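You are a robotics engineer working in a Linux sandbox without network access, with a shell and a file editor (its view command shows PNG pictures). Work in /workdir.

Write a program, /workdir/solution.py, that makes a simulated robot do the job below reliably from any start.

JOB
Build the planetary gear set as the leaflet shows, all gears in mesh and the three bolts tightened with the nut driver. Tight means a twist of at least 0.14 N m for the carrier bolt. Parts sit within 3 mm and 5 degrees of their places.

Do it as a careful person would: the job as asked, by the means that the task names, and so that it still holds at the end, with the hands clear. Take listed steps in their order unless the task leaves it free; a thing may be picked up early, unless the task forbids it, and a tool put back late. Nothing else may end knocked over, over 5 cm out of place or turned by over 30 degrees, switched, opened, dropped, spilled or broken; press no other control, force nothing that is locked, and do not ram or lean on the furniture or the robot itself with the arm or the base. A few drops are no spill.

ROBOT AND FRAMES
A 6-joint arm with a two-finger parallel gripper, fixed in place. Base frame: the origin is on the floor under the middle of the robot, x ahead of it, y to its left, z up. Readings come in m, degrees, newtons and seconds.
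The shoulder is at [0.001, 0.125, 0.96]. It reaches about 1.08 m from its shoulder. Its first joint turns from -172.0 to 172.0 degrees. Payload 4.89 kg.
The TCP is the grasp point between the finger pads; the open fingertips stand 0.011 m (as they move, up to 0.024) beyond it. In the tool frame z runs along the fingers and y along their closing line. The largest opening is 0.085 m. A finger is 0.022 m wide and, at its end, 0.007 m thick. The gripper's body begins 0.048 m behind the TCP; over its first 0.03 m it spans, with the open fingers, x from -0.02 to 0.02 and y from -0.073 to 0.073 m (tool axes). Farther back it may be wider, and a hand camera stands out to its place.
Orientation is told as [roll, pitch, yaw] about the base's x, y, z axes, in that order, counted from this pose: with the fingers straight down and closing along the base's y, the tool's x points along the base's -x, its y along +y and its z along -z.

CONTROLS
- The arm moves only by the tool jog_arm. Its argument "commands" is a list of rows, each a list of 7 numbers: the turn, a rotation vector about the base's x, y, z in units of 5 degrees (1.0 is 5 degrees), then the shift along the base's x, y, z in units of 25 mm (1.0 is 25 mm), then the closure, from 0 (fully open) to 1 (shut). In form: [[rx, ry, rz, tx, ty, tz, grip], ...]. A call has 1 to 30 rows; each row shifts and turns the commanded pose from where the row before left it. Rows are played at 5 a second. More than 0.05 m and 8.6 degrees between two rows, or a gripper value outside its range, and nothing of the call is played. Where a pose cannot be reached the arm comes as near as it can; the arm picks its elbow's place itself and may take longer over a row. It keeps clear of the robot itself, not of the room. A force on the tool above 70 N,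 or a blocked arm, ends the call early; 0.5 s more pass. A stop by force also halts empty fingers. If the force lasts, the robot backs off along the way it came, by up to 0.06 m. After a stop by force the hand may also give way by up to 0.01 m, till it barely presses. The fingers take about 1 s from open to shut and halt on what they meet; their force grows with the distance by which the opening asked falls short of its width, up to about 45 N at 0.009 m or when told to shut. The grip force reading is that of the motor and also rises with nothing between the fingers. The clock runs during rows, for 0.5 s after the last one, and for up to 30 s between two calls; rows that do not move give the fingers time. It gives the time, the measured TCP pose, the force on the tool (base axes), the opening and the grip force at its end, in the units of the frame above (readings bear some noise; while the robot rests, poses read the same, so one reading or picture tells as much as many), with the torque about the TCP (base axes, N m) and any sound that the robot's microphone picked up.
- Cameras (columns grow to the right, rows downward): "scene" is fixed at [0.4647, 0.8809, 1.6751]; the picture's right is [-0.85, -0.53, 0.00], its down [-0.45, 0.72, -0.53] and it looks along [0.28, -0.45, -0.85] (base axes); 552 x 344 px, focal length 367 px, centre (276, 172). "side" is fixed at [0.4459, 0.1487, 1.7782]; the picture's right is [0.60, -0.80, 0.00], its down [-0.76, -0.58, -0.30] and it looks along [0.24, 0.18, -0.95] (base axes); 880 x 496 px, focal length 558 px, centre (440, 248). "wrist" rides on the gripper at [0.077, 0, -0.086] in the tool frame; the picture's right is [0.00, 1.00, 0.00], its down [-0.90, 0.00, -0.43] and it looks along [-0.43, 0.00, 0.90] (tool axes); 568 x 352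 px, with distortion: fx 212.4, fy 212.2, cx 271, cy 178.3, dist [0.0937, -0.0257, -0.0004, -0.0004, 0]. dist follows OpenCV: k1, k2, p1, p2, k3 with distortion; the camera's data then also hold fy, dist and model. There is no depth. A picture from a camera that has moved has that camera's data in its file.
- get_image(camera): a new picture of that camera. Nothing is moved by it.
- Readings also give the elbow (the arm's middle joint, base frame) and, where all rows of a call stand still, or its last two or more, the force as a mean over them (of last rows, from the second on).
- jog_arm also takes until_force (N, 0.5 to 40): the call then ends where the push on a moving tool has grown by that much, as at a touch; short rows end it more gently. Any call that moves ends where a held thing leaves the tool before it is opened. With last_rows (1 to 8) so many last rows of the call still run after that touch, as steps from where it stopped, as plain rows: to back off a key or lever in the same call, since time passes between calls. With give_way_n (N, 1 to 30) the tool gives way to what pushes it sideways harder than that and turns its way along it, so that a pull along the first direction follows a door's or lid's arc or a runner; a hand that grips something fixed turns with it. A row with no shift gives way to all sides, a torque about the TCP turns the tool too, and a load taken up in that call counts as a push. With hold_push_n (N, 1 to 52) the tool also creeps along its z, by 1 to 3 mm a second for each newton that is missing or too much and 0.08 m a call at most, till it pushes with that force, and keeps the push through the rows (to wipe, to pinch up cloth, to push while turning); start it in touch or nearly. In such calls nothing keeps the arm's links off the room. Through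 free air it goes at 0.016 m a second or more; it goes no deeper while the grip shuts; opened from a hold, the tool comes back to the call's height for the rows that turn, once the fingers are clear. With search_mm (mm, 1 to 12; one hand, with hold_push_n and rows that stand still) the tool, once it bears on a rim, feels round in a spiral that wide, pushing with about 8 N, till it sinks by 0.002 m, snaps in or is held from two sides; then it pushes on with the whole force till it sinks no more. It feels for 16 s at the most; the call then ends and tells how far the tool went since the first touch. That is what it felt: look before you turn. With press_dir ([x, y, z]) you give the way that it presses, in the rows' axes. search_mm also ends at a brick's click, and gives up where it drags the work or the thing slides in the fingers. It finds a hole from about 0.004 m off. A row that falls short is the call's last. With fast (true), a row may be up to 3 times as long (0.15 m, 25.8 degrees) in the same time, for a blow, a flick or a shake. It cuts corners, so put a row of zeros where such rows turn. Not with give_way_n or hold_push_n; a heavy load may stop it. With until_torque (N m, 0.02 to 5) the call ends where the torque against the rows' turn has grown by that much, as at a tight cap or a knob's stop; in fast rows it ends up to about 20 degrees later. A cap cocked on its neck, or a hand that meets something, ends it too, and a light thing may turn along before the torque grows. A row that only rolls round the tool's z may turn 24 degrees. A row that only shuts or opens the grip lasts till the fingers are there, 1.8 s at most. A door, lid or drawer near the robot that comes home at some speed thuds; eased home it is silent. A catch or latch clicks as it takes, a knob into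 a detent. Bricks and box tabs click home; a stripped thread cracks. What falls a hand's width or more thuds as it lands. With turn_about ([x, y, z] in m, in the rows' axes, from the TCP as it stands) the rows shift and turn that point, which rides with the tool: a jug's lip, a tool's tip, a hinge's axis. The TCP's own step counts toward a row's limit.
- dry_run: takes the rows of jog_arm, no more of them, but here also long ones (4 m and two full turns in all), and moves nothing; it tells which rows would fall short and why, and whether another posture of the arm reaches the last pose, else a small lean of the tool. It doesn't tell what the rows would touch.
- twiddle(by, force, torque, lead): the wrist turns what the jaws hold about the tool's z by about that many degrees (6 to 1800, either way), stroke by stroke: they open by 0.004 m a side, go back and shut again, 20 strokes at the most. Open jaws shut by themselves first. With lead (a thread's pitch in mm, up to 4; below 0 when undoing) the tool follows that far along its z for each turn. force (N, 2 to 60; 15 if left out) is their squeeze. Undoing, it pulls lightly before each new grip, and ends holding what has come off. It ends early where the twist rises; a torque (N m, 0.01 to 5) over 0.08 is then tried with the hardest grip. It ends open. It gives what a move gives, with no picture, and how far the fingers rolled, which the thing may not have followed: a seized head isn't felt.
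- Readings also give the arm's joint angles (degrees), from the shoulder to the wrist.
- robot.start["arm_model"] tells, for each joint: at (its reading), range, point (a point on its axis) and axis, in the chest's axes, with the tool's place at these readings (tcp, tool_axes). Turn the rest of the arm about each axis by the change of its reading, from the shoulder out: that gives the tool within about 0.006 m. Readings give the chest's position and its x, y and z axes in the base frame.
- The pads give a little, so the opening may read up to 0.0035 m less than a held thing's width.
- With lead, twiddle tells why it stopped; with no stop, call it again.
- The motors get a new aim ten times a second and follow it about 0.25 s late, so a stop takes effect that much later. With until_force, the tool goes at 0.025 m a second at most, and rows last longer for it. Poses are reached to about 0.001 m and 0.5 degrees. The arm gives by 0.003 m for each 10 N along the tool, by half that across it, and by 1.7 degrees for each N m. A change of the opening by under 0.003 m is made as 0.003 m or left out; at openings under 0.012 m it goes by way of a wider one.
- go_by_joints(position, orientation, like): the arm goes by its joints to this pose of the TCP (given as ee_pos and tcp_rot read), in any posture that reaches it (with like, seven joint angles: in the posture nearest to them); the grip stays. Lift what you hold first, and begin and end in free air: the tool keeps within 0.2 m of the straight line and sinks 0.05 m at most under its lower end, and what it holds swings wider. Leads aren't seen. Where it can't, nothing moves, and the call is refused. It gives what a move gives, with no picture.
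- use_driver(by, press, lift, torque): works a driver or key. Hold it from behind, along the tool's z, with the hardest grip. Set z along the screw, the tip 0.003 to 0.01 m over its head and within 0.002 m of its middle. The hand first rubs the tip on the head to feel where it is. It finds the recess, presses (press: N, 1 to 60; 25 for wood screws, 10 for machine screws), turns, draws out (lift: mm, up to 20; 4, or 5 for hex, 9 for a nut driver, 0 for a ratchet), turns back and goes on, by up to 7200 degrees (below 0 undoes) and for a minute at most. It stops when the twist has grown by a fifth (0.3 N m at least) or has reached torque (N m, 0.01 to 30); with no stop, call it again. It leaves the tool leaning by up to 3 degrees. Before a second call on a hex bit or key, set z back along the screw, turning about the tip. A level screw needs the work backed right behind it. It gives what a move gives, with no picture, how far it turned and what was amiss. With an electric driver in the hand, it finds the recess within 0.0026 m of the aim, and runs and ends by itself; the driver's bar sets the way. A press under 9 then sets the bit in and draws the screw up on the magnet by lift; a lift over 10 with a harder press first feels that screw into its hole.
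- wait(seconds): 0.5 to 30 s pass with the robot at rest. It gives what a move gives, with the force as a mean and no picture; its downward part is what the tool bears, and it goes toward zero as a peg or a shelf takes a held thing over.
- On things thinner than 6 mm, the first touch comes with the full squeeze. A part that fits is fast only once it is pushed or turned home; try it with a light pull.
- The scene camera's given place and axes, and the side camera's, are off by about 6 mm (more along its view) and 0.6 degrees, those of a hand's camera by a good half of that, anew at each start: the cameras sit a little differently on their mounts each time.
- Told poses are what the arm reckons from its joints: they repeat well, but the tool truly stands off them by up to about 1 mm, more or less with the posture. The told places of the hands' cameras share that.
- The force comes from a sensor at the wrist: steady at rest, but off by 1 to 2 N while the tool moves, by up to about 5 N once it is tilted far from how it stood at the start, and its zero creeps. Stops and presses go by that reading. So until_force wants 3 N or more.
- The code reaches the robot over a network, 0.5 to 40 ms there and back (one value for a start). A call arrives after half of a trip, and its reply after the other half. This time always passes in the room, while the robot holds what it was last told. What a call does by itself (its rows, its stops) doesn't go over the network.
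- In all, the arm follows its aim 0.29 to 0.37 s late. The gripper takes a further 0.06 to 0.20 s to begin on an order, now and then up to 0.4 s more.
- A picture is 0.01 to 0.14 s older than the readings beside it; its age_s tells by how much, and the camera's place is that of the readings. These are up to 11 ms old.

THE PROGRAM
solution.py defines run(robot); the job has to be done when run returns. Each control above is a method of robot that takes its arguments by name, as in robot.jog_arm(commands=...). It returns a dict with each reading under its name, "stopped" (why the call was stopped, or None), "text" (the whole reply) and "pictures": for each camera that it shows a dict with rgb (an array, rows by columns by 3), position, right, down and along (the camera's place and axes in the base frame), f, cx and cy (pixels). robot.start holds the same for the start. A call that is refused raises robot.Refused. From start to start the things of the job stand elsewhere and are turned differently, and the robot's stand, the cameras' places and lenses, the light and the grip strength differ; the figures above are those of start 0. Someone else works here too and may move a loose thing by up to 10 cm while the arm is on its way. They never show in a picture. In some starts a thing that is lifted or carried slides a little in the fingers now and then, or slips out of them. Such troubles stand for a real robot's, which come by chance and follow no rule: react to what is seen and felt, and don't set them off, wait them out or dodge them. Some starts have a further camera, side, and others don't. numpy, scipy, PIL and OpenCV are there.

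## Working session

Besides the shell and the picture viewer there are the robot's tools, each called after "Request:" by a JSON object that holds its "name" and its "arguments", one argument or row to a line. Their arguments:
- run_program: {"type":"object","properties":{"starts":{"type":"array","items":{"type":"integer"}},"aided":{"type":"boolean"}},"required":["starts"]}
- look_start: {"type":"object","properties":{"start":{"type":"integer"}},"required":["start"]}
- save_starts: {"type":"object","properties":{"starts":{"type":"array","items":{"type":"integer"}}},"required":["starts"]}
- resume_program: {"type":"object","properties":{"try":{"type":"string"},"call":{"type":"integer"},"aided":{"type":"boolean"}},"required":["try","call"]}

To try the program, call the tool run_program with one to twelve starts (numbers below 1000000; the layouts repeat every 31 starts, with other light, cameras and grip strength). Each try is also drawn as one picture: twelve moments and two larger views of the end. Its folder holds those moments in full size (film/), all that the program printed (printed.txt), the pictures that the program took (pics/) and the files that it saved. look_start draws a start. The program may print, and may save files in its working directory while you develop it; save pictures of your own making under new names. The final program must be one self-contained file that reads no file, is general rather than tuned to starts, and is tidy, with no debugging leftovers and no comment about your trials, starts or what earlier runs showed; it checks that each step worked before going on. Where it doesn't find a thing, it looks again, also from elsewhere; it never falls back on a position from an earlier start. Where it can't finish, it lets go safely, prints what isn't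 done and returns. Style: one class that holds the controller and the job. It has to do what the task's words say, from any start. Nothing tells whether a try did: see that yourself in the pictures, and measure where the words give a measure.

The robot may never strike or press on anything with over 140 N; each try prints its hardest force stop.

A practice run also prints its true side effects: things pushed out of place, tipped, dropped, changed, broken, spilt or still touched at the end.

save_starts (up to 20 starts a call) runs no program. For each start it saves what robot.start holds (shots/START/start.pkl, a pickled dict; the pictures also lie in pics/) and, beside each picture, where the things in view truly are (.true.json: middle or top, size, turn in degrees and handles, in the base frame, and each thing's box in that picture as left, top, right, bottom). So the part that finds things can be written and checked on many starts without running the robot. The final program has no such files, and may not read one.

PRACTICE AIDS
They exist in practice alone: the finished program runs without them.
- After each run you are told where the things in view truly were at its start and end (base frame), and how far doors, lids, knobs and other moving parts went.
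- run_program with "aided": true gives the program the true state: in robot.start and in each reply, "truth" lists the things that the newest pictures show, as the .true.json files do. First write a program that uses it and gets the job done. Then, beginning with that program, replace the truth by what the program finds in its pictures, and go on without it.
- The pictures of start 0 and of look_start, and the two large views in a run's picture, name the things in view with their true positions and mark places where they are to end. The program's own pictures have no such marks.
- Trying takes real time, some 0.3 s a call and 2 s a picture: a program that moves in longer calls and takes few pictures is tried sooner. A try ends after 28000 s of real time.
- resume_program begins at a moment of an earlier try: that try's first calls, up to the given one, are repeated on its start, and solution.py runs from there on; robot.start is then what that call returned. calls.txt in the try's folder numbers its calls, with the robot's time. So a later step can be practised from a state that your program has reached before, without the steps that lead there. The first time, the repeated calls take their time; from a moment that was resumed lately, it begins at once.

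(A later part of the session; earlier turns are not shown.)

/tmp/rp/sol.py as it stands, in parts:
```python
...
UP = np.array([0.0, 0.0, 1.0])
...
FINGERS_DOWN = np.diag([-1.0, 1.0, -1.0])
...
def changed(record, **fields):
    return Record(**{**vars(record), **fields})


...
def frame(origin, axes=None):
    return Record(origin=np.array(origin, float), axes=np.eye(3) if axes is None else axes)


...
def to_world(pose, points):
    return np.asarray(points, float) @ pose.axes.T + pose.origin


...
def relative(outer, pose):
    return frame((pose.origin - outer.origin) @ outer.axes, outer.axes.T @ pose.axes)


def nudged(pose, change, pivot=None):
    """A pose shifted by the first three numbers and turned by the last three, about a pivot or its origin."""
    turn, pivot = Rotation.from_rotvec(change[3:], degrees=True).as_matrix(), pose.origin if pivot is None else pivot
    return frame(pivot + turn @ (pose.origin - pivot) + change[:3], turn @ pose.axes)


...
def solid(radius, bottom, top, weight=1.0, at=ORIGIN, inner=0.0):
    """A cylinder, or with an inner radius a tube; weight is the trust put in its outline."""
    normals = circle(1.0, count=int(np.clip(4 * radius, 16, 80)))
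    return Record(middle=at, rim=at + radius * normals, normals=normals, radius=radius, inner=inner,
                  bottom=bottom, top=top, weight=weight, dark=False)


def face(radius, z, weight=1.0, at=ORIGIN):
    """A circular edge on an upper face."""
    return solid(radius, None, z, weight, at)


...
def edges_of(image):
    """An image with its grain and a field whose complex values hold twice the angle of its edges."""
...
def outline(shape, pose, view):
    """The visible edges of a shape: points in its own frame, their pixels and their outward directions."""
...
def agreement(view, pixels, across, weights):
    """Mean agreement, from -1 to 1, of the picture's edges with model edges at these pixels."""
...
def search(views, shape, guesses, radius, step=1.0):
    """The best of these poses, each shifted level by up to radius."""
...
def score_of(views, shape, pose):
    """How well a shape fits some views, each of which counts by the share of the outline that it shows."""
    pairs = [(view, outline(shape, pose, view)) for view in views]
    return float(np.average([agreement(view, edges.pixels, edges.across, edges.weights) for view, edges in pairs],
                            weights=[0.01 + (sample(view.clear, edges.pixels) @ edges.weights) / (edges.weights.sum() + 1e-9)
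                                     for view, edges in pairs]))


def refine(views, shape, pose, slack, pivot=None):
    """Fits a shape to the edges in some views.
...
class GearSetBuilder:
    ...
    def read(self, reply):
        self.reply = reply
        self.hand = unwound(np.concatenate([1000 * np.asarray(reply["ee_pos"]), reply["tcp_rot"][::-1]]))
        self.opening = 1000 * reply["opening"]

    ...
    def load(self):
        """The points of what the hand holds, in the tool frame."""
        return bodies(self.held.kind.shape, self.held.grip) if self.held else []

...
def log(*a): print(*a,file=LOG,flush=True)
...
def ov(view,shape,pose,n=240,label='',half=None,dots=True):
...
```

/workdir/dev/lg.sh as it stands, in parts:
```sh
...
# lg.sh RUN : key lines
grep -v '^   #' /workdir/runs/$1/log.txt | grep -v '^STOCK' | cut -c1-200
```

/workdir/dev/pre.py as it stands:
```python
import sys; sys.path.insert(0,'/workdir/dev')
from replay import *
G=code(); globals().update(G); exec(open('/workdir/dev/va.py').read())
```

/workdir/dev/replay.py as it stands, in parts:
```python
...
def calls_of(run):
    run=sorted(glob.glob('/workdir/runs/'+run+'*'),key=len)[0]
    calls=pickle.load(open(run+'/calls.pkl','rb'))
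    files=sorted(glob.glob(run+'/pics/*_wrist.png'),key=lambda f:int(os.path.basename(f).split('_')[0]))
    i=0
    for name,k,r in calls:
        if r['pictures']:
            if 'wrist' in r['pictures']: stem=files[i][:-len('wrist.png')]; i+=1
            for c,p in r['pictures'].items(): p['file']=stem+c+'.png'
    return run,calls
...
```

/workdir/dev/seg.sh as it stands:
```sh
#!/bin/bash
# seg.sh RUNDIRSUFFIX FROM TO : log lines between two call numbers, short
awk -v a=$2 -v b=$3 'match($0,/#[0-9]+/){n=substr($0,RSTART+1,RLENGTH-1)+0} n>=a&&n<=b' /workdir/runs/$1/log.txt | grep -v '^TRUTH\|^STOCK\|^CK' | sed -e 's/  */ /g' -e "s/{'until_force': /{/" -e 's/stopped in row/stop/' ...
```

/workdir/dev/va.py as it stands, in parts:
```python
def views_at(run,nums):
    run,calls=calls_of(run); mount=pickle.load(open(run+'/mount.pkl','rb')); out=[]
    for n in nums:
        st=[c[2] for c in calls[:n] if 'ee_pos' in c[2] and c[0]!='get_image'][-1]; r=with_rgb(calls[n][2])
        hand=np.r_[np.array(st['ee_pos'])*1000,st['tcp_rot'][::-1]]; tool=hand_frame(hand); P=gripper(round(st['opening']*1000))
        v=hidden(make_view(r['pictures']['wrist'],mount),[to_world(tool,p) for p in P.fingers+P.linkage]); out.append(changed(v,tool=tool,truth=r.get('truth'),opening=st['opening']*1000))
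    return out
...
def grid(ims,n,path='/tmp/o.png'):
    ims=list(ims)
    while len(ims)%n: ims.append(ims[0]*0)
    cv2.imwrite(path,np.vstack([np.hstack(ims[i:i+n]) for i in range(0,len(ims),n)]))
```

View /tmp/o.png

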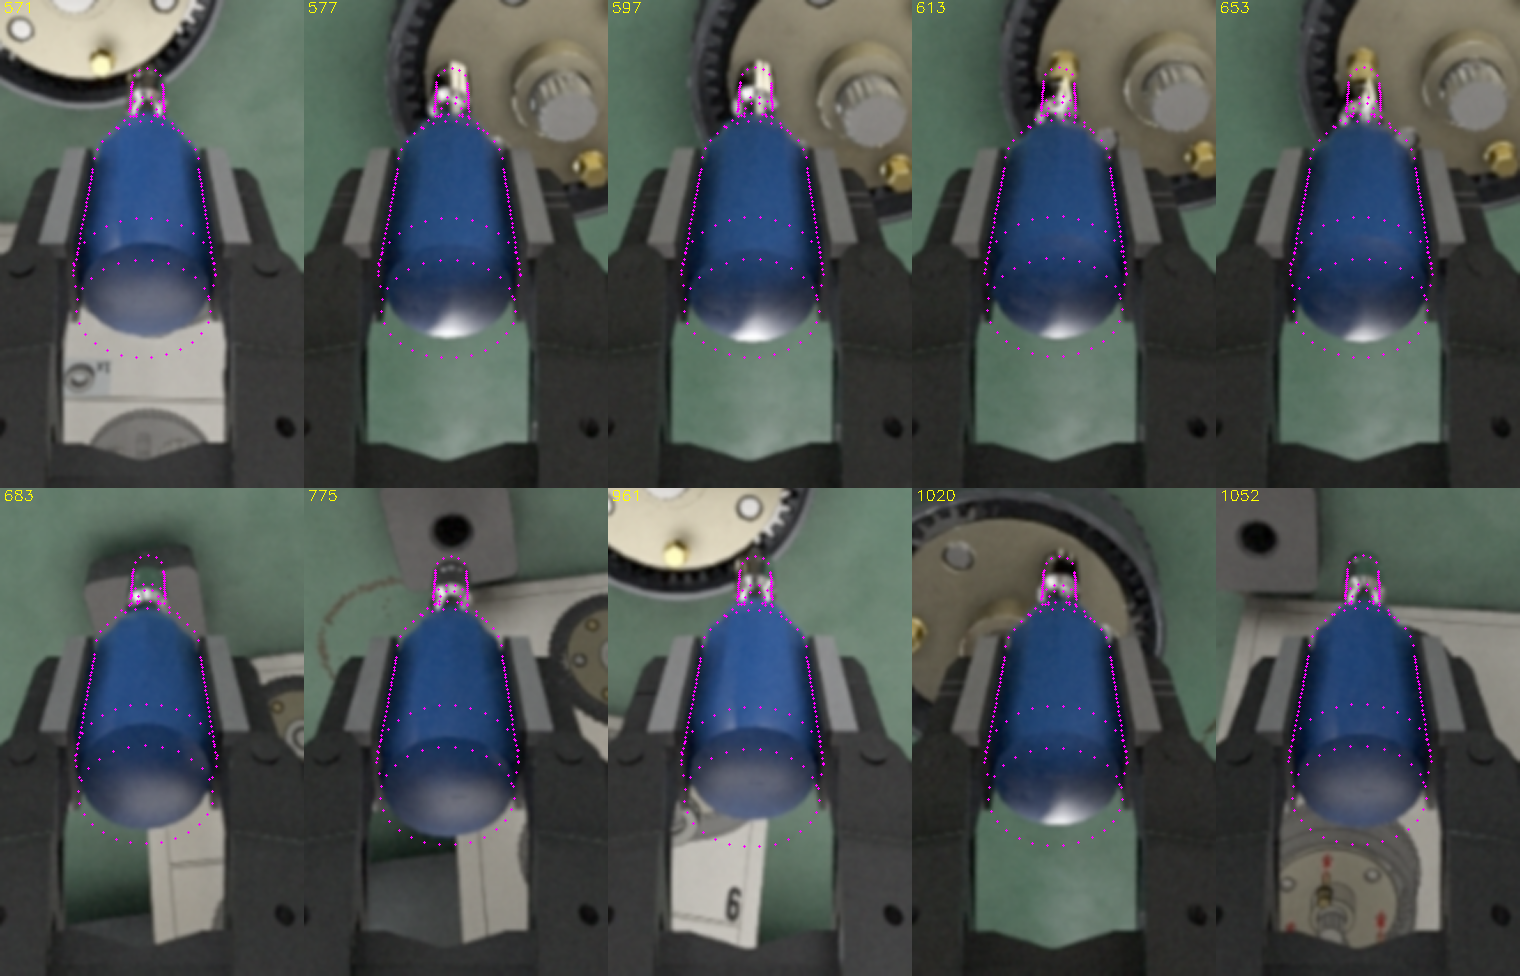

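```bash
cd /workdir; cat > /tmp/t1.py <<'EOF'
exec(open('/workdir/dev/pre.py').read())
import re
D={}
for run in ['026_start%d'%s for s in (2,3,8,10,12,13,16)]+['025_start11','025_start7']:
    L=open('/workdir/runs/'+run+'/log.txt').read()
    nums=[int(x) for x in re.findall(r'GRIP #(\d+) nut driver',L)][:62]
    picks=[int(x) for x in re.findall(r'PICK #(\d+) nut driver',L)]
    out=[]
    for n in nums:
        v=views_at(run,[n])[0]
        loc=changed(v,eye=relative(v.tool,frame(v.eye)).origin,axes=v.axes@v.tool.axes)
        sl=(slice(120,352),slice(190,352))
        d={k:(x[sl].copy() if isinstance(x,np.ndarray) and x.shape[:2]==(352,568) else x) for k,x in vars(loc).items()}
        if v.clear.shape!=(352,568):
            h,w=v.clear.shape; print(run,h,w); sl=(slice(int(v.cy-0.28*v.fy),h),slice(int(v.cx-0.38*v.fx),int(v.cx+0.38*v.fx))) 
            d={k:(x[sl].copy() if isinstance(x,np.ndarray) and x.shape[:2]==(h,w) else x) for k,x in vars(loc).items()}
        d['cx']-=sl[1].start; d['cy']-=sl[0].start; d['truth']=None
        out.append((n,Record(**d),n-max(p for p in picks if p<n)<12))
    D[run]=out
pickle.dump(D,open('/tmp/drv.pkl','wb'))
EOF
python3 /tmp/t1.py | uniq; cat > /tmp/t2.py <<'EOF'
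exec(open('/workdir/dev/pre.py').read())
D=pickle.load(open('/tmp/drv.pkl','rb'))
def hue(v): return changed(v,**edges_of(np.dstack([25*v.light,100*v.red,60*v.blue])))
def fit(v,shape):
    g0=frame([0,0,91.],FINGERS_DOWN); piv=np.array([0,0,12.])
    G=[nudged(frame(g0.origin+s*UP,g0.axes),np.array([0,0,0,0,t,0]),piv) for s in np.arange(-14,15,1) for t in np.arange(-10,11,2)]
    g=refine([v],shape,search([v],shape,G,0),(0.1,0.5,3,0,3,0),piv)
    return g,score_of([v],shape,g)
shape=[solid(11.3,52,59),solid(15,63,102,0),solid(13,102,111,0),face(13,111)]
ims=[]
for run,out in D.items():
    for n,v,first in out[:1]:
        g,s=fit(hue(v),shape); g2,s2=fit(v,shape)
        print(run,n,to_world(g,5*UP),'%.2f'%s,to_world(g2,5*UP),'%.2f'%s2)
        ims.append(ov(v,shape,g,n=330,label=run))
grid(ims,5)
EOF
python3 /tmp/t2.py
```

```text
026_start2 525 [-4.32  0.04 83.44] 0.71 [-3.3   0.12 84.15] 0.73
026_start3 476 [ 7.17  0.17 78.69] 0.61 [-2.38  0.23 86.1 ] 0.53
026_start8 503 [ 0.25  0.04 82.84] 0.51 [-2.49  0.1  85.29] 0.60
026_start10 514 [-3.3   0.24 85.02] 0.68 [-2.11  0.1  86.04] 0.68
026_start12 500 [-3.09  0.05 84.29] 0.72 [-2.09 -0.06 85.22] 0.66
026_start13 573 [ 4.63  0.09 82.31] 0.60 [ 5.98  0.14 83.06] 0.60
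026_start16 797 [-3.55 -0.01 83.16] 0.58 [-2.71  0.02 83.97] 0.67
025_start11 821 [ 8.49  0.31 77.68] 0.56 [-3.32  0.06 85.28] 0.54
025_start7 559 [-2.45  0.04 85.37] 0.65 [-2.45  0.06 85.33] 0.66
```

View /tmp/o.png

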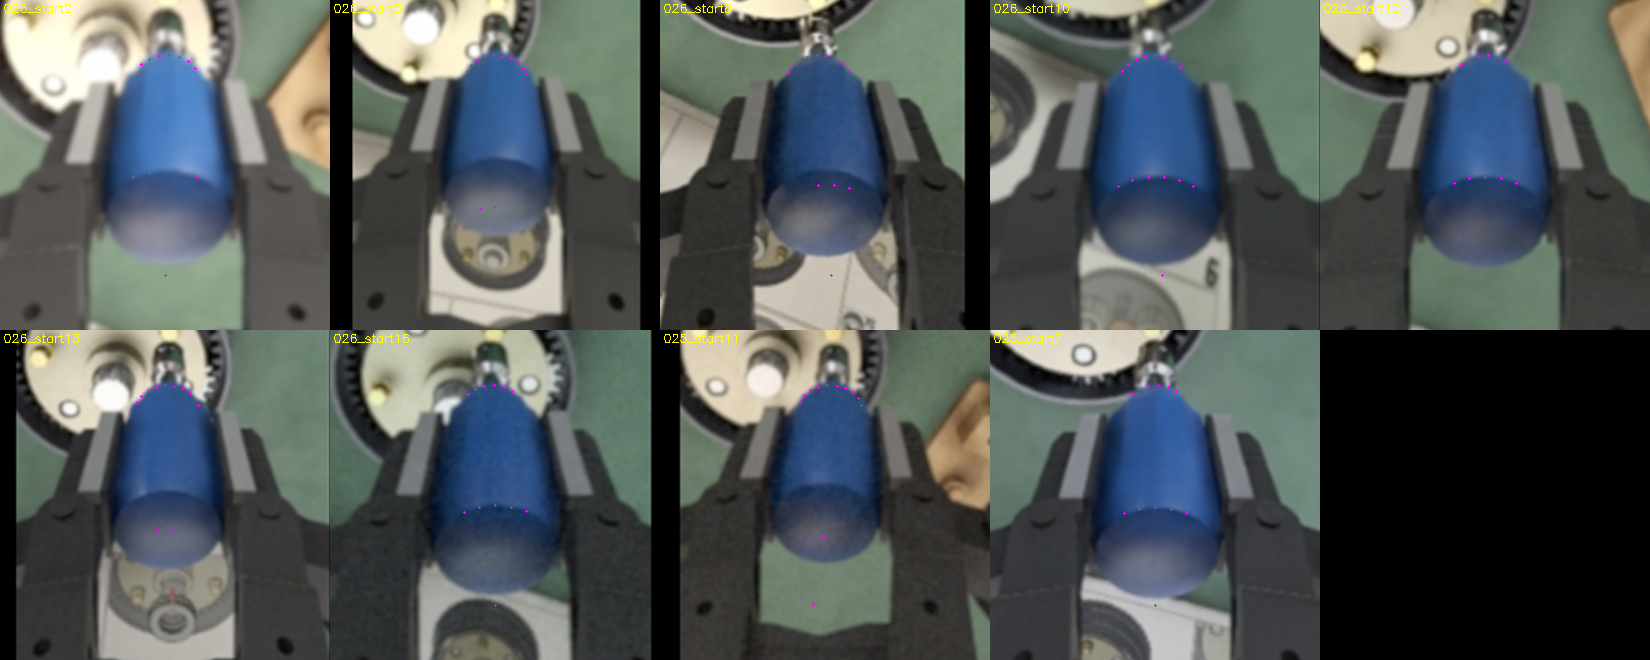

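```bash
cd /workdir; cat > /tmp/t2.py <<'EOF'
exec(open('/workdir/dev/pre.py').read())
D=pickle.load(open('/tmp/drv.pkl','rb'))
def op(v): return changed(v,clear=np.pad(np.ones((v.clear.shape[0]-4,v.clear.shape[1]-4),np.float32),2))
g0=frame([0,0,91.2],FINGERS_DOWN)
ims=[]
V=[op(out[0][1]) for run,out in D.items() if run!='026_start13']
def sc(v,shape,keep=None):
    e=outline(shape,g0,v); w=e.weights*(keep(e.points) if keep else 1)
    return agreement(v,e.pixels,e.across,w)
for v in V:
    a=max((sc(v,[face(r,z)]),r,z) for r in np.arange(10,15.6,.25) for z in np.arange(104,116,.25))
    b=max((sc(v,[face(r,z)],lambda p:p[:,0]<-0.45*r),r,z) for r in np.arange(6,15.6,.5) for z in np.arange(44,66,.5))
    print(np.array(a),np.array(b))
    ims.append(ov(v,[face(*a[1:]),face(*b[1:])],g0,n=400))
grid(ims,4)
EOF
python3 /tmp/t2.py
```

```text
[  0.6   12.75 110.5 ] [ 0.86 10.5  56.5 ]
[  0.48  12.5  109.75] [ 0.78  9.   51.  ]
[  0.68  12.75 110.  ] [ 0.73 11.   55.  ]
[  0.65  12.5  109.25] [ 0.8 12.  56.5]
[  0.72  12.75 110.25] [ 0.83 11.   56.  ]
[  0.57  12.75 111.  ] [ 0.73 10.5  56.  ]
[  0.62  12.75 109.25] [ 0.71  9.5  52.5 ]
[  0.62  12.75 110.  ] [ 0.75 11.   55.5 ]
```

View /tmp/o.png

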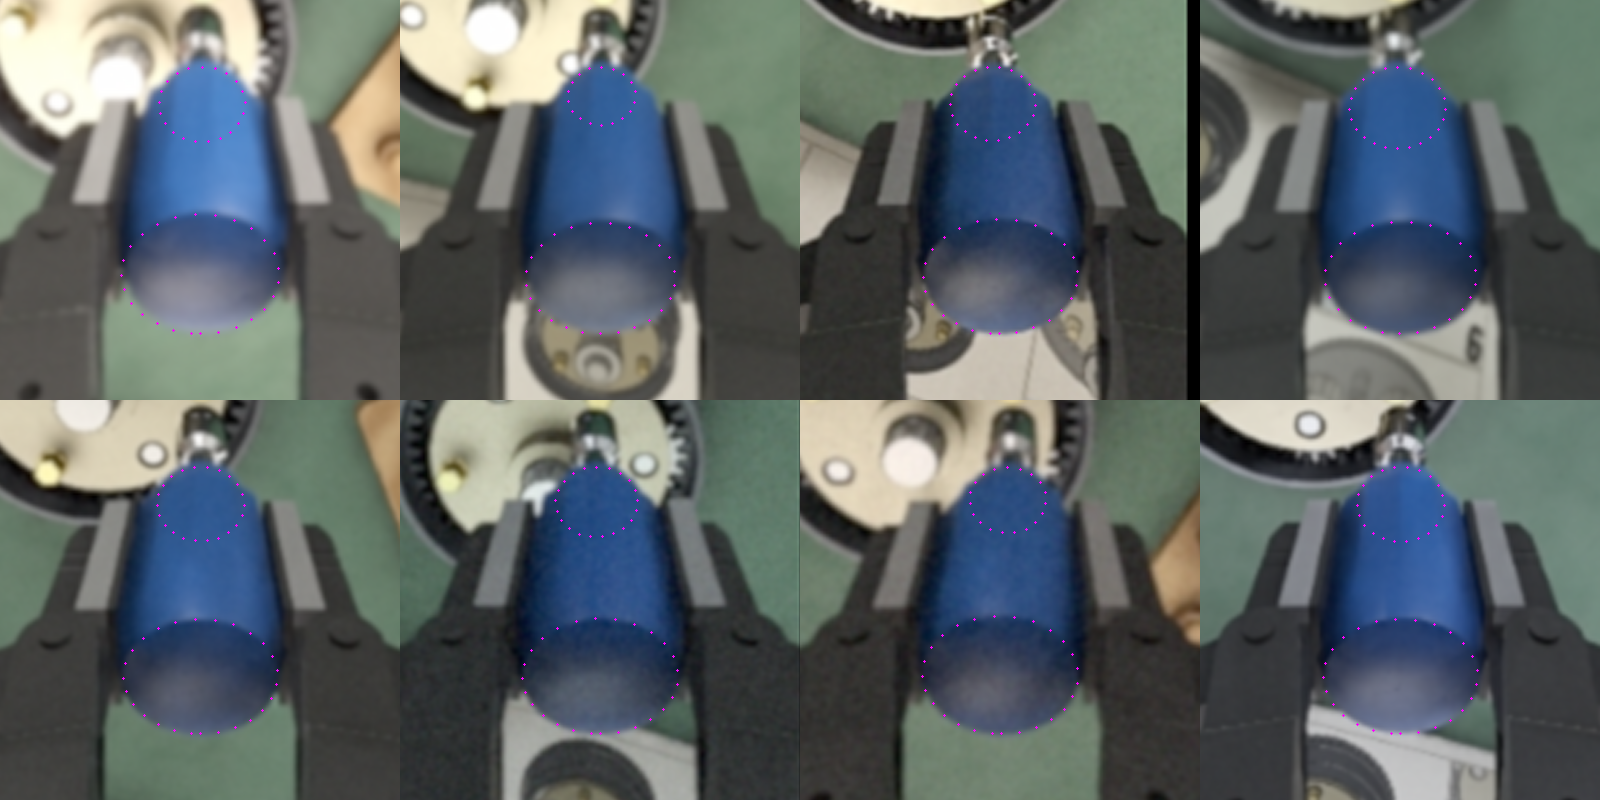

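```bash
cd /workdir; cat > /tmp/t2.py <<'EOF'
exec(open('/workdir/dev/pre.py').read())
D=pickle.load(open('/tmp/drv.pkl','rb'))
def op(v): return changed(v,clear=np.pad(np.ones((v.clear.shape[0]-4,v.clear.shape[1]-4),np.float32),2))
shape=[solid(10.5,55,59,2),solid(15,63,102,0),solid(12.7,102,110,0),face(12.7,110)]
def fit(v,shape):
    g0=frame([0,0,91.],FINGERS_DOWN); piv=np.array([0,0,10.])
    G=[nudged(frame(g0.origin+s*UP,g0.axes),np.array([0,0,0,0,t,0]),piv) for s in np.arange(-12,15,1) for t in np.arange(-9,9.1,1.5)]
    g=refine([v],shape,search([v],shape,G,0),(0.1,0.5,3,0,3,0),piv)
    return g,score_of([v],shape,g)
import time
for run,out in D.items():
    t=time.time(); R=[(n,first,*fit(op(v),shape)) for n,v,first in out[::2 if run not in('026_start13',) else 1]]
    print(run,'%.1fs'%((time.time()-t)/len(R)),'min score %.2f'%min(r[3] for r in R),' '.join('%s%.0f/%.0f'%('*'*f,to_world(g,5*UP)[0],g.origin[2]) for n,f,g,s in R))
EOF
python3 /tmp/t2.py
```

```text
026_start2 0.2s min score 0.53 *-1/91 -1/92 0/91 -1/91 -1/90 -0/91 -0/91 -0/91 -1/90 -0/90 2/89 -1/89 0/91
026_start3 0.2s min score 0.52 *-1/91 -1/91 -1/91 -1/91 -1/91 -0/90 -1/90 -1/90 -0/90 -0/90 -1/90 1/90 -1/89
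026_start8 0.2s min score 0.47 *-1/91 -0/91 -1/91 -0/91 -0/91 -1/91 -0/91 -0/92 -0/92 -0/92 -1/92 -0/92
026_start10 0.2s min score 0.50 *-0/92 -1/92 -0/91 -0/91 -1/91 -2/91 -1/93 -2/93 -2/93 -2/99 -1/99 -0/91 -1/96 -0/96
026_start12 0.2s min score 0.51 *-1/91 -1/90 -1/90 -1/90 -2/90 -2/90 -2/90 -2/90 -2/90 -2/90 -2/90 -2/90
026_start13 0.2s min score 0.34 *0/95 2/95 2/95 2/94 2/94 3/94 3/94 4/93 -3/94 -5/93 -7/93 -8/93 -9/93 -8/92 -9/92 -8/92 -8/92 -8/92 -8/92 -8/92 -8/92 -7/92 -7/92 -8/92 -7/92 -8/92 -8/92 -8/92 -7/92 -2/92 -3/91 -3/91 -2/91 -2/91 -2/91 *1/96 1/96 -1/95 1/96 2/96 2/96 -0/95 -0/95 2/95 0/95 0/94 2/95 1/94 1/94 -0/94 10/90 1/94 7/93 7/93 8/93 9/93 8/93 9/93 9/92 9/92 9/92 9/92
026_start16 0.2s min score 0.40 *-0/90 -1/90 -1/90 -1/90 -1/90 -1/89 1/89 0/90 -1/89 -0/90 -1/89 -1/89
025_start11 0.2s min score 0.29 *-1/92 -1/91 3/91 3/90 2/90 3/90 4/90 2/89 3/89 3/89 3/89 1/89 3/89 7/88 5/88 2/88 3/87 4/88 *-1/91 0/91 2/90 5/90 4/91 0/90 -1/90 -1/90
025_start7 0.2s min score 0.50 *-1/91 -0/91 -1/93 -1/93 -1/93 -1/97 -1/97 -1/96 *-1/91 -1/94 0/94 -1/93 1/92
```

```bash
cd /workdir; cat > /tmp/t3.py <<'EOF'
import re,sys
for run in sys.argv[1:]:
    L=open('/workdir/runs/'+run+'/log.txt').read().split('\n'); out=''; F=None
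    for l in L:
        if 'hold_push' in l: F=eval(re.search(r'F (\[.*?\])',l).group(1))
        m=re.match(r'STROKE #\d+ (\w+) level (\S+)',l)
        if m: out+=('%s(%.0f,%.0f)'%(m.group(2),F[0],F[1]) if float(m.group(2))<5.5 else m.group(2))+(' T| ' if m.group(1)=='True' else ' ')
    print(run,out[:520])
EOF
python3 /tmp/t3.py 026_start{2,3,8,10,12,16,13} 025_start11
```

```text
026_start2 4.2(0,1) 9.8 8.6 1.3(1,4) 7.9 7.3 6.4 0.2(1,1) T| 3.7(-3,-0) 9.8 10.4 2.0(-4,-0) 7.6 0.0(-4,0) 0.1(-1,3) T| 5.4(-0,-2) 10.8 2.2(-4,-1) 10.9 10.9 2.2(-0,-4) 6.4 9.0 -0.3(0,0) T| 
026_start3 10.9 4.2(2,3) 10.8 1.6(-2,3) 7.7 7.6 0.3(4,1) 0.5(-1,1) T| 11.1 3.8(-2,1) 10.0 9.4 8.4 0.9(-3,2) -0.2(-1,2) T| 11.9 10.9 3.1(-3,0) 8.8 8.5 6.5 6.6 0.5(-0,0) T| 
026_start8 4.5(-1,3) 10.7 9.5 2.3(2,2) 7.8 7.3 0.4(0,1) T| 10.8 10.0 2.7(2,0) 8.5 7.5 0.6(1,2) 1.3(1,1) T| 4.6(-2,1) 10.6 9.8 2.2(-1,0) 8.0 9.1 0.2(1,1) T| 
026_start10 10.3 9.8 2.0(1,-1) 7.9 7.8 -0.5(-4,-1) -0.8(0,-0) T| 10.4 9.1 9.6 3.7(-4,2) 7.8 6.9 7.8 -1.7(0,2) T| 10.3 11.8 12.4 9.2 2.8(1,2) 10.8 0.3(0,0) T| 
026_start12 10.7 9.6 2.1(-2,-0) 8.0 7.3 0.2(-1,-1) -0.1(1,0) T| 11.6 9.9 2.3(0,-3) 9.0 7.6 -0.6(-2,-2) 6.0 -1.3(-0,-1) T| 10.2 2.4(-2,-1) 8.2 7.9 0.4(-3,1) 5.9 -0.6(-1,-1) T| 
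026_start16 3.7(-3,1) 8.8 8.4 0.6(-3,2) 6.4 6.0 -0.4(0,0) T| 2.5(-2,0) 9.0 9.5 1.5(-5,-1) 9.6 9.0 0.4(-1,0) T| 11.8 2.8(-3,2) 8.6 8.1 0.9(-3,2) 6.8 -0.9(0,1) T| 
026_start13 4.9(-2,0) 11.2 11.0 2.7(-4,-0) 9.7 1.5(-4,-0) 9.8 11.0 12.6 13.7 14.3 14.1 15.0 14.0 15.5 13.9 13.7 14.1 13.5 14.4 15.8 13.3 15.3 16.1 15.5 13.8 3.8(-0,0) T| 16.5 7.1 14.9 12.9 12.1 4.8(4,-1) 3.5(0,0) T| 8.6 13.8 13.7 12.7 5.7 11.7 3.7(0,0) T| 
025_start11 11.2 14.1 14.6 7.5 15.1 11.3 10.9 4.2(0,-0) T| 17.0 12.0 13.3 12.8 12.9 13.2 14.5 12.9 14.0 12.8 13.1 12.7 13.0 11.9 12.4 13.7 13.0 14.3 13.1 12.9 13.5 13.4 13.9 12.9 14.4 13.6 10.5 10.7 10.8 11.6 10.2 10.1 1.1(1,-0) T| 4.1(-1,-4) 10.4 8.8 3.4(-0,-4) 7.8 0.8(2,-2) -0.4(1,-0) T| 
```

```bash
cd /workdir; for s in 2 3 8 10 12 16; do echo == $s; grep "MEASURE.*\(nut driver\|stand\)\|INSERT.*driver" runs/026_start$s/log.txt | sed -e 's/  */ /g' -e 's/lean.*//' -e 's/MEASURE //' | cut -c1-80 | tr '\n' '|'; echo; done; dev/seg.sh 026_start2 659 668 130;  dev/seg.sh 026_start2 691 697 130
```

```text
== 2
#516 nut driver 0.75 [ 726.34 -142.27 825.49] moved [-0.84 -0.15 1.79] |#667 driver's stand 0.78 [ 727.38 -141.99 753.99] moved [0.79 0.39 2.73] |INSERT #695 nut driver lowerings 9 left -0.5|#698 nut driver 0.79 [ 725.54 -141.38 825.49] moved [-1.84 0.61 0. ] |
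== 3
#467 nut driver 0.76 [ 772.44 -103.23 825.09] moved [0.29 0.47 1.05] |#609 driver's stand 0.77 [ 772.28 -103.56 753.59] moved [-0.3 0.28 -0.08] |INSERT #612 nut driver lowerings 1 left -0.3|#615 nut driver 0.78 [ 772.32 -103.2 825.09] moved [0.04 0.36 0. ] |
== 8
#494 nut driver 0.71 [771.61 -58.44 825.28] moved [-0.52 0.06 1.51] |#621 driver's stand 0.75 [772.09 -58.09 753.78] moved [0.17 1.5 0.43] |INSERT #632 nut driver lowerings 4 left -0.2|#635 nut driver 0.80 [770.97 -58.3 825.28] moved [-1.12 -0.2 0. ] |
== 10
#505 nut driver 0.80 [780.81 -17.14 824.64] moved [ 0.37 -0.35 1.26] |#614 driver's stand 0.78 [780.18 -17.09 753.14] moved [1.2 0.7 2.92] |INSERT #616 nut driver lowerings 1 left -1.4|#619 nut driver 0.78 [779.93 -16.8 824.64] moved [-0.25 0.28 0. ] |#654 nut driver 0.80 [780.44 -16.56 824.64] moved [0.36 0.05 1.41] |#692 driver's stand 0.78 [780.32 -16.96 753.14] moved [ 0.89 -0.1 1.83] |INSERT #694 nut driver lowerings 1 left 0.1|#697 nut driver 0.78 [780.25 -16.56 824.64] moved [-0.07 0.4 0. ] |
== 12
#491 nut driver 0.78 [765.17 9.11 825.32] moved [-0.25 0.24 0.68] |#619 driver's stand 0.71 [764.93 8.67 753.82] moved [0.03 0.16 4.08] |INSERT #622 nut driver lowerings 1 left -0.5|#625 nut driver 0.76 [764.92 8.63 825.32] moved [-0.01 -0.03 0. ] |
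== 16
#788 nut driver 0.58 [752.29 31.81 824.69] moved [0.17 0.71 0.72] |#916 driver's stand 0.62 [751.65 31.86 753.19] moved [-0.39 -0.01 3.7 ] |INSERT #918 nut driver lowerings 1 left -0.7|#921 nut driver 0.63 [750.05 32.06 824.69] moved [-1.6 0.2 0. ] |
 #659 3 [705.1 278. 863.4] [74.9 0. 0. ] F [0.5, 0.2, 0.6] M [-0.01, 0.01, 0.22] op 28.8 32.4 
 #660 3 [705.1 278. 863.4] [72. 0. 0.] F [0.9, 0.2, 0.5] M [-0.01, 0.09, 0.29] op 28.8 31.8 
 #661 2 [705.1 277.9 863.4] [74.7 0. 0. ] F [0.7, 0.4, 0.8] M [0.0, 0.08, 0.02] op 28.8 31.7 
STROKE #661 True level -0.3 [704.72 278.55 863.7 ] real 2690s
 #662 3 [704.9 277.9 888.5] [74.7 0. 0. ] F [0.6, 0.6, -1.2] M [-0.05, 0.08, 0.01] op 28.8 32.1 
GRIP #663 nut driver [ 0.08 -0.46 91.21] change [0. 0. 0.] [0. 0. 0.] score 0.34 
 #664 19 [ 785.9 -155.2 893.8] [-11.7 0.1 0.3] F [0.4, 0.8, -1.0] M [-0.07, 0.06, 0.02] op 28.8 31.8 
 #666 7 [ 726.8 -142.7 884.7] [-12.1 0.1 0.3] F [0.4, 0.5, -0.4] M [-0.01, 0.04, 0.03] op 28.8 31.7 
GRIP #667 nut driver [ 0.08 -0.46 91.21] change [0. 0. 0.] [0. 0. 0.] score 0.31 
MEASURE #667 driver's stand 0.78 [ 727.38 -141.99 753.99] moved [0.79 0.39 2.73] lean 0.0 spin 55.4 
 #668 2 [ 728.2 -142.3 856.6] [-12.1 0.1 0.3] F [0.5, 0.5, -0.1] M [-0.03, 0.05, 0.02] op 28.8 31.7 
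 #691 2 [ 727.2 -140.4 856. ] [-12.2 0.1 0.3] F [0.7, 0.4, -0.6] M [-0.01, 0.09, 0.03] op 28.8 31.8 
 #692 9 {8} [ 727.3 -140.5 853. ] [-12.2 0. 0.3] F [0.8, 0.8, 1.1] M [-0.01, 0.04, 0.03] op 28.8 31.8 stop 4: FORCE 
 #693 2 [ 727.2 -140.5 856.8] [-12.2 0.1 0.3] F [0.7, 0.6, -0.7] M [-0.04, 0.1, 0.01] op 28.8 31.7 
 #694 2 [ 725.4 -142.1 856.6] [-12.2 0.1 0.3] F [0.6, 1.0, -0.5] M [-0.08, 0.09, 0.03] op 28.8 32.2 
 #695 9 {8} [ 726. -141.8 831.2] [-12.2 0.1 0.3] F [0.0, 0.7, 1.2] M [-0.04, 0.03, 0.02] op 28.8 31.7 
INSERT #695 nut driver lowerings 9 left -0.5
 #696 1 [ 726. -141.8 831.2] [-12.2 0.1 0.3] F [0.4, 0.6, 0.8] M [-0.05, 0.04, 0.02] op 41.8 0.0 
 #697 6 [ 725.7 -141.8 890.7] [-12.1 0.1 0.3] F [0.6, 0.7, 0.2] M [-0.06, 0.08, 0.0] op 41.8 0.1 
```

```bash
cd /workdir; cat > /tmp/t3.py <<'EOF'
import re,glob,pickle,numpy as np
tot=0
for f in sorted(glob.glob('/workdir/runs/02[0-9]_*/log.txt')):
    L=open(f).read().split('\n'); pick=None; seen=0
    for i,l in enumerate(L):
        if l.startswith('PICK'): pick=i; seen+=1
        if l.startswith('TROUBLE') and 'slipped' in l and pick:
            P=[(np.array(re.search(r't=\d+ \[(.*?)\]',x).group(1).split(),float),int(re.search(r't=(\d+)',x).group(1)),x) for x in L[pick:i] if x.startswith('   #') and 't=' in x]
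            k=max(j for j,p in enumerate(P) if ' jog 1 ' in p[2] and j<6)
            row=re.search(r'row (\d+)',P[-1][2]); n=re.search(r'jog (\d+)',P[-1][2])
            print(f.split('/')[3],'pick',seen,l.split("'")[1][4:-27],'calls',len(P)-k-1,'dist %.0f'%np.linalg.norm((P[-1][0]-P[k][0])[:2]),'t',P[-1][1]-P[k][1],'row',row and row.group(1),'/',n.group(1),l.split("'")[-8])
    tot+=seen
print(tot,len(glob.glob('/workdir/runs/02[0-9]_*/log.txt')))
EOF
python3 /tmp/t3.py
```

```text
023_start10 pick 15 ring gear calls 54 dist 235 t 80 row 2 / 2 insert
023_start13 pick 12 ring gear calls 3 dist 293 t 7 row 5 / 7 look_from
023_start14 pick 12 sun gear calls 2 dist 87 t 3 row 5 / 16 set_down
023_start14 pick 15 ring gear calls 4 dist 208 t 10 row 6 / 6 <lambda>
023_start19 pick 11 planet gear calls 9 dist 370 t 29 row 6 / 17 survey
023_start19 pick 13 sun gear calls 2 dist 99 t 4 row 6 / 12 look_from
023_start19 pick 15 ring gear calls 63 dist 249 t 90 row 6 / 7 <lambda>
023_start2 pick 10 planet gear calls 1 dist 0 t 2 row 3 / 3 rise
023_start2 pick 13 ring gear calls 2 dist 175 t 4 row 10 / 14 look_from
023_start2 pick 14 ring gear calls 2 dist 122 t 3 row 9 / 10 look_from
023_start2 pick 15 ring gear calls 2 dist 134 t 4 row 9 / 10 look_from
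023_start2 pick 16 ring gear calls 2 dist 131 t 4 row 8 / 10 look_from
023_start2 pick 17 ring gear calls 2 dist 108 t 4 row 8 / 9 look_from
023_start21 pick 25 nut driver calls 371 dist 284 t 760 row 14 / 14 survey
023_start28 pick 11 planet gear calls 2 dist 137 t 4 row 7 / 15 look_from
023_start28 pick 15 ring gear calls 4 dist 208 t 10 row 6 / 6 <lambda>
023_start4 pick 15 ring gear calls 4 dist 309 t 10 row 6 / 6 <lambda>
023_start7 pick 12 ring gear calls 4 dist 246 t 10 row 6 / 6 <lambda>
025_start11 pick 20 bolt calls 173 dist 400 t 285 row 7 / 10 survey
025_start11 pick 22 bolt calls 2 dist 123 t 4 row 9 / 27 look_from
025_start2 pick 22 nut driver calls 98 dist 145 t 312 row 13 / 21 look_from
025_start3 pick 24 bolt calls 5 dist 163 t 12 row 5 / 5 insert
025_start7 pick 22 bolt calls 2 dist 365 t 7 row 27 / 30 look_from
026_start16 pick 24 bolt calls 2 dist 83 t 5 row 12 / 29 look_from
026_start6 pick 9 planet gear calls 2 dist 145 t 4 row 8 / 17 look_from
642 38
```

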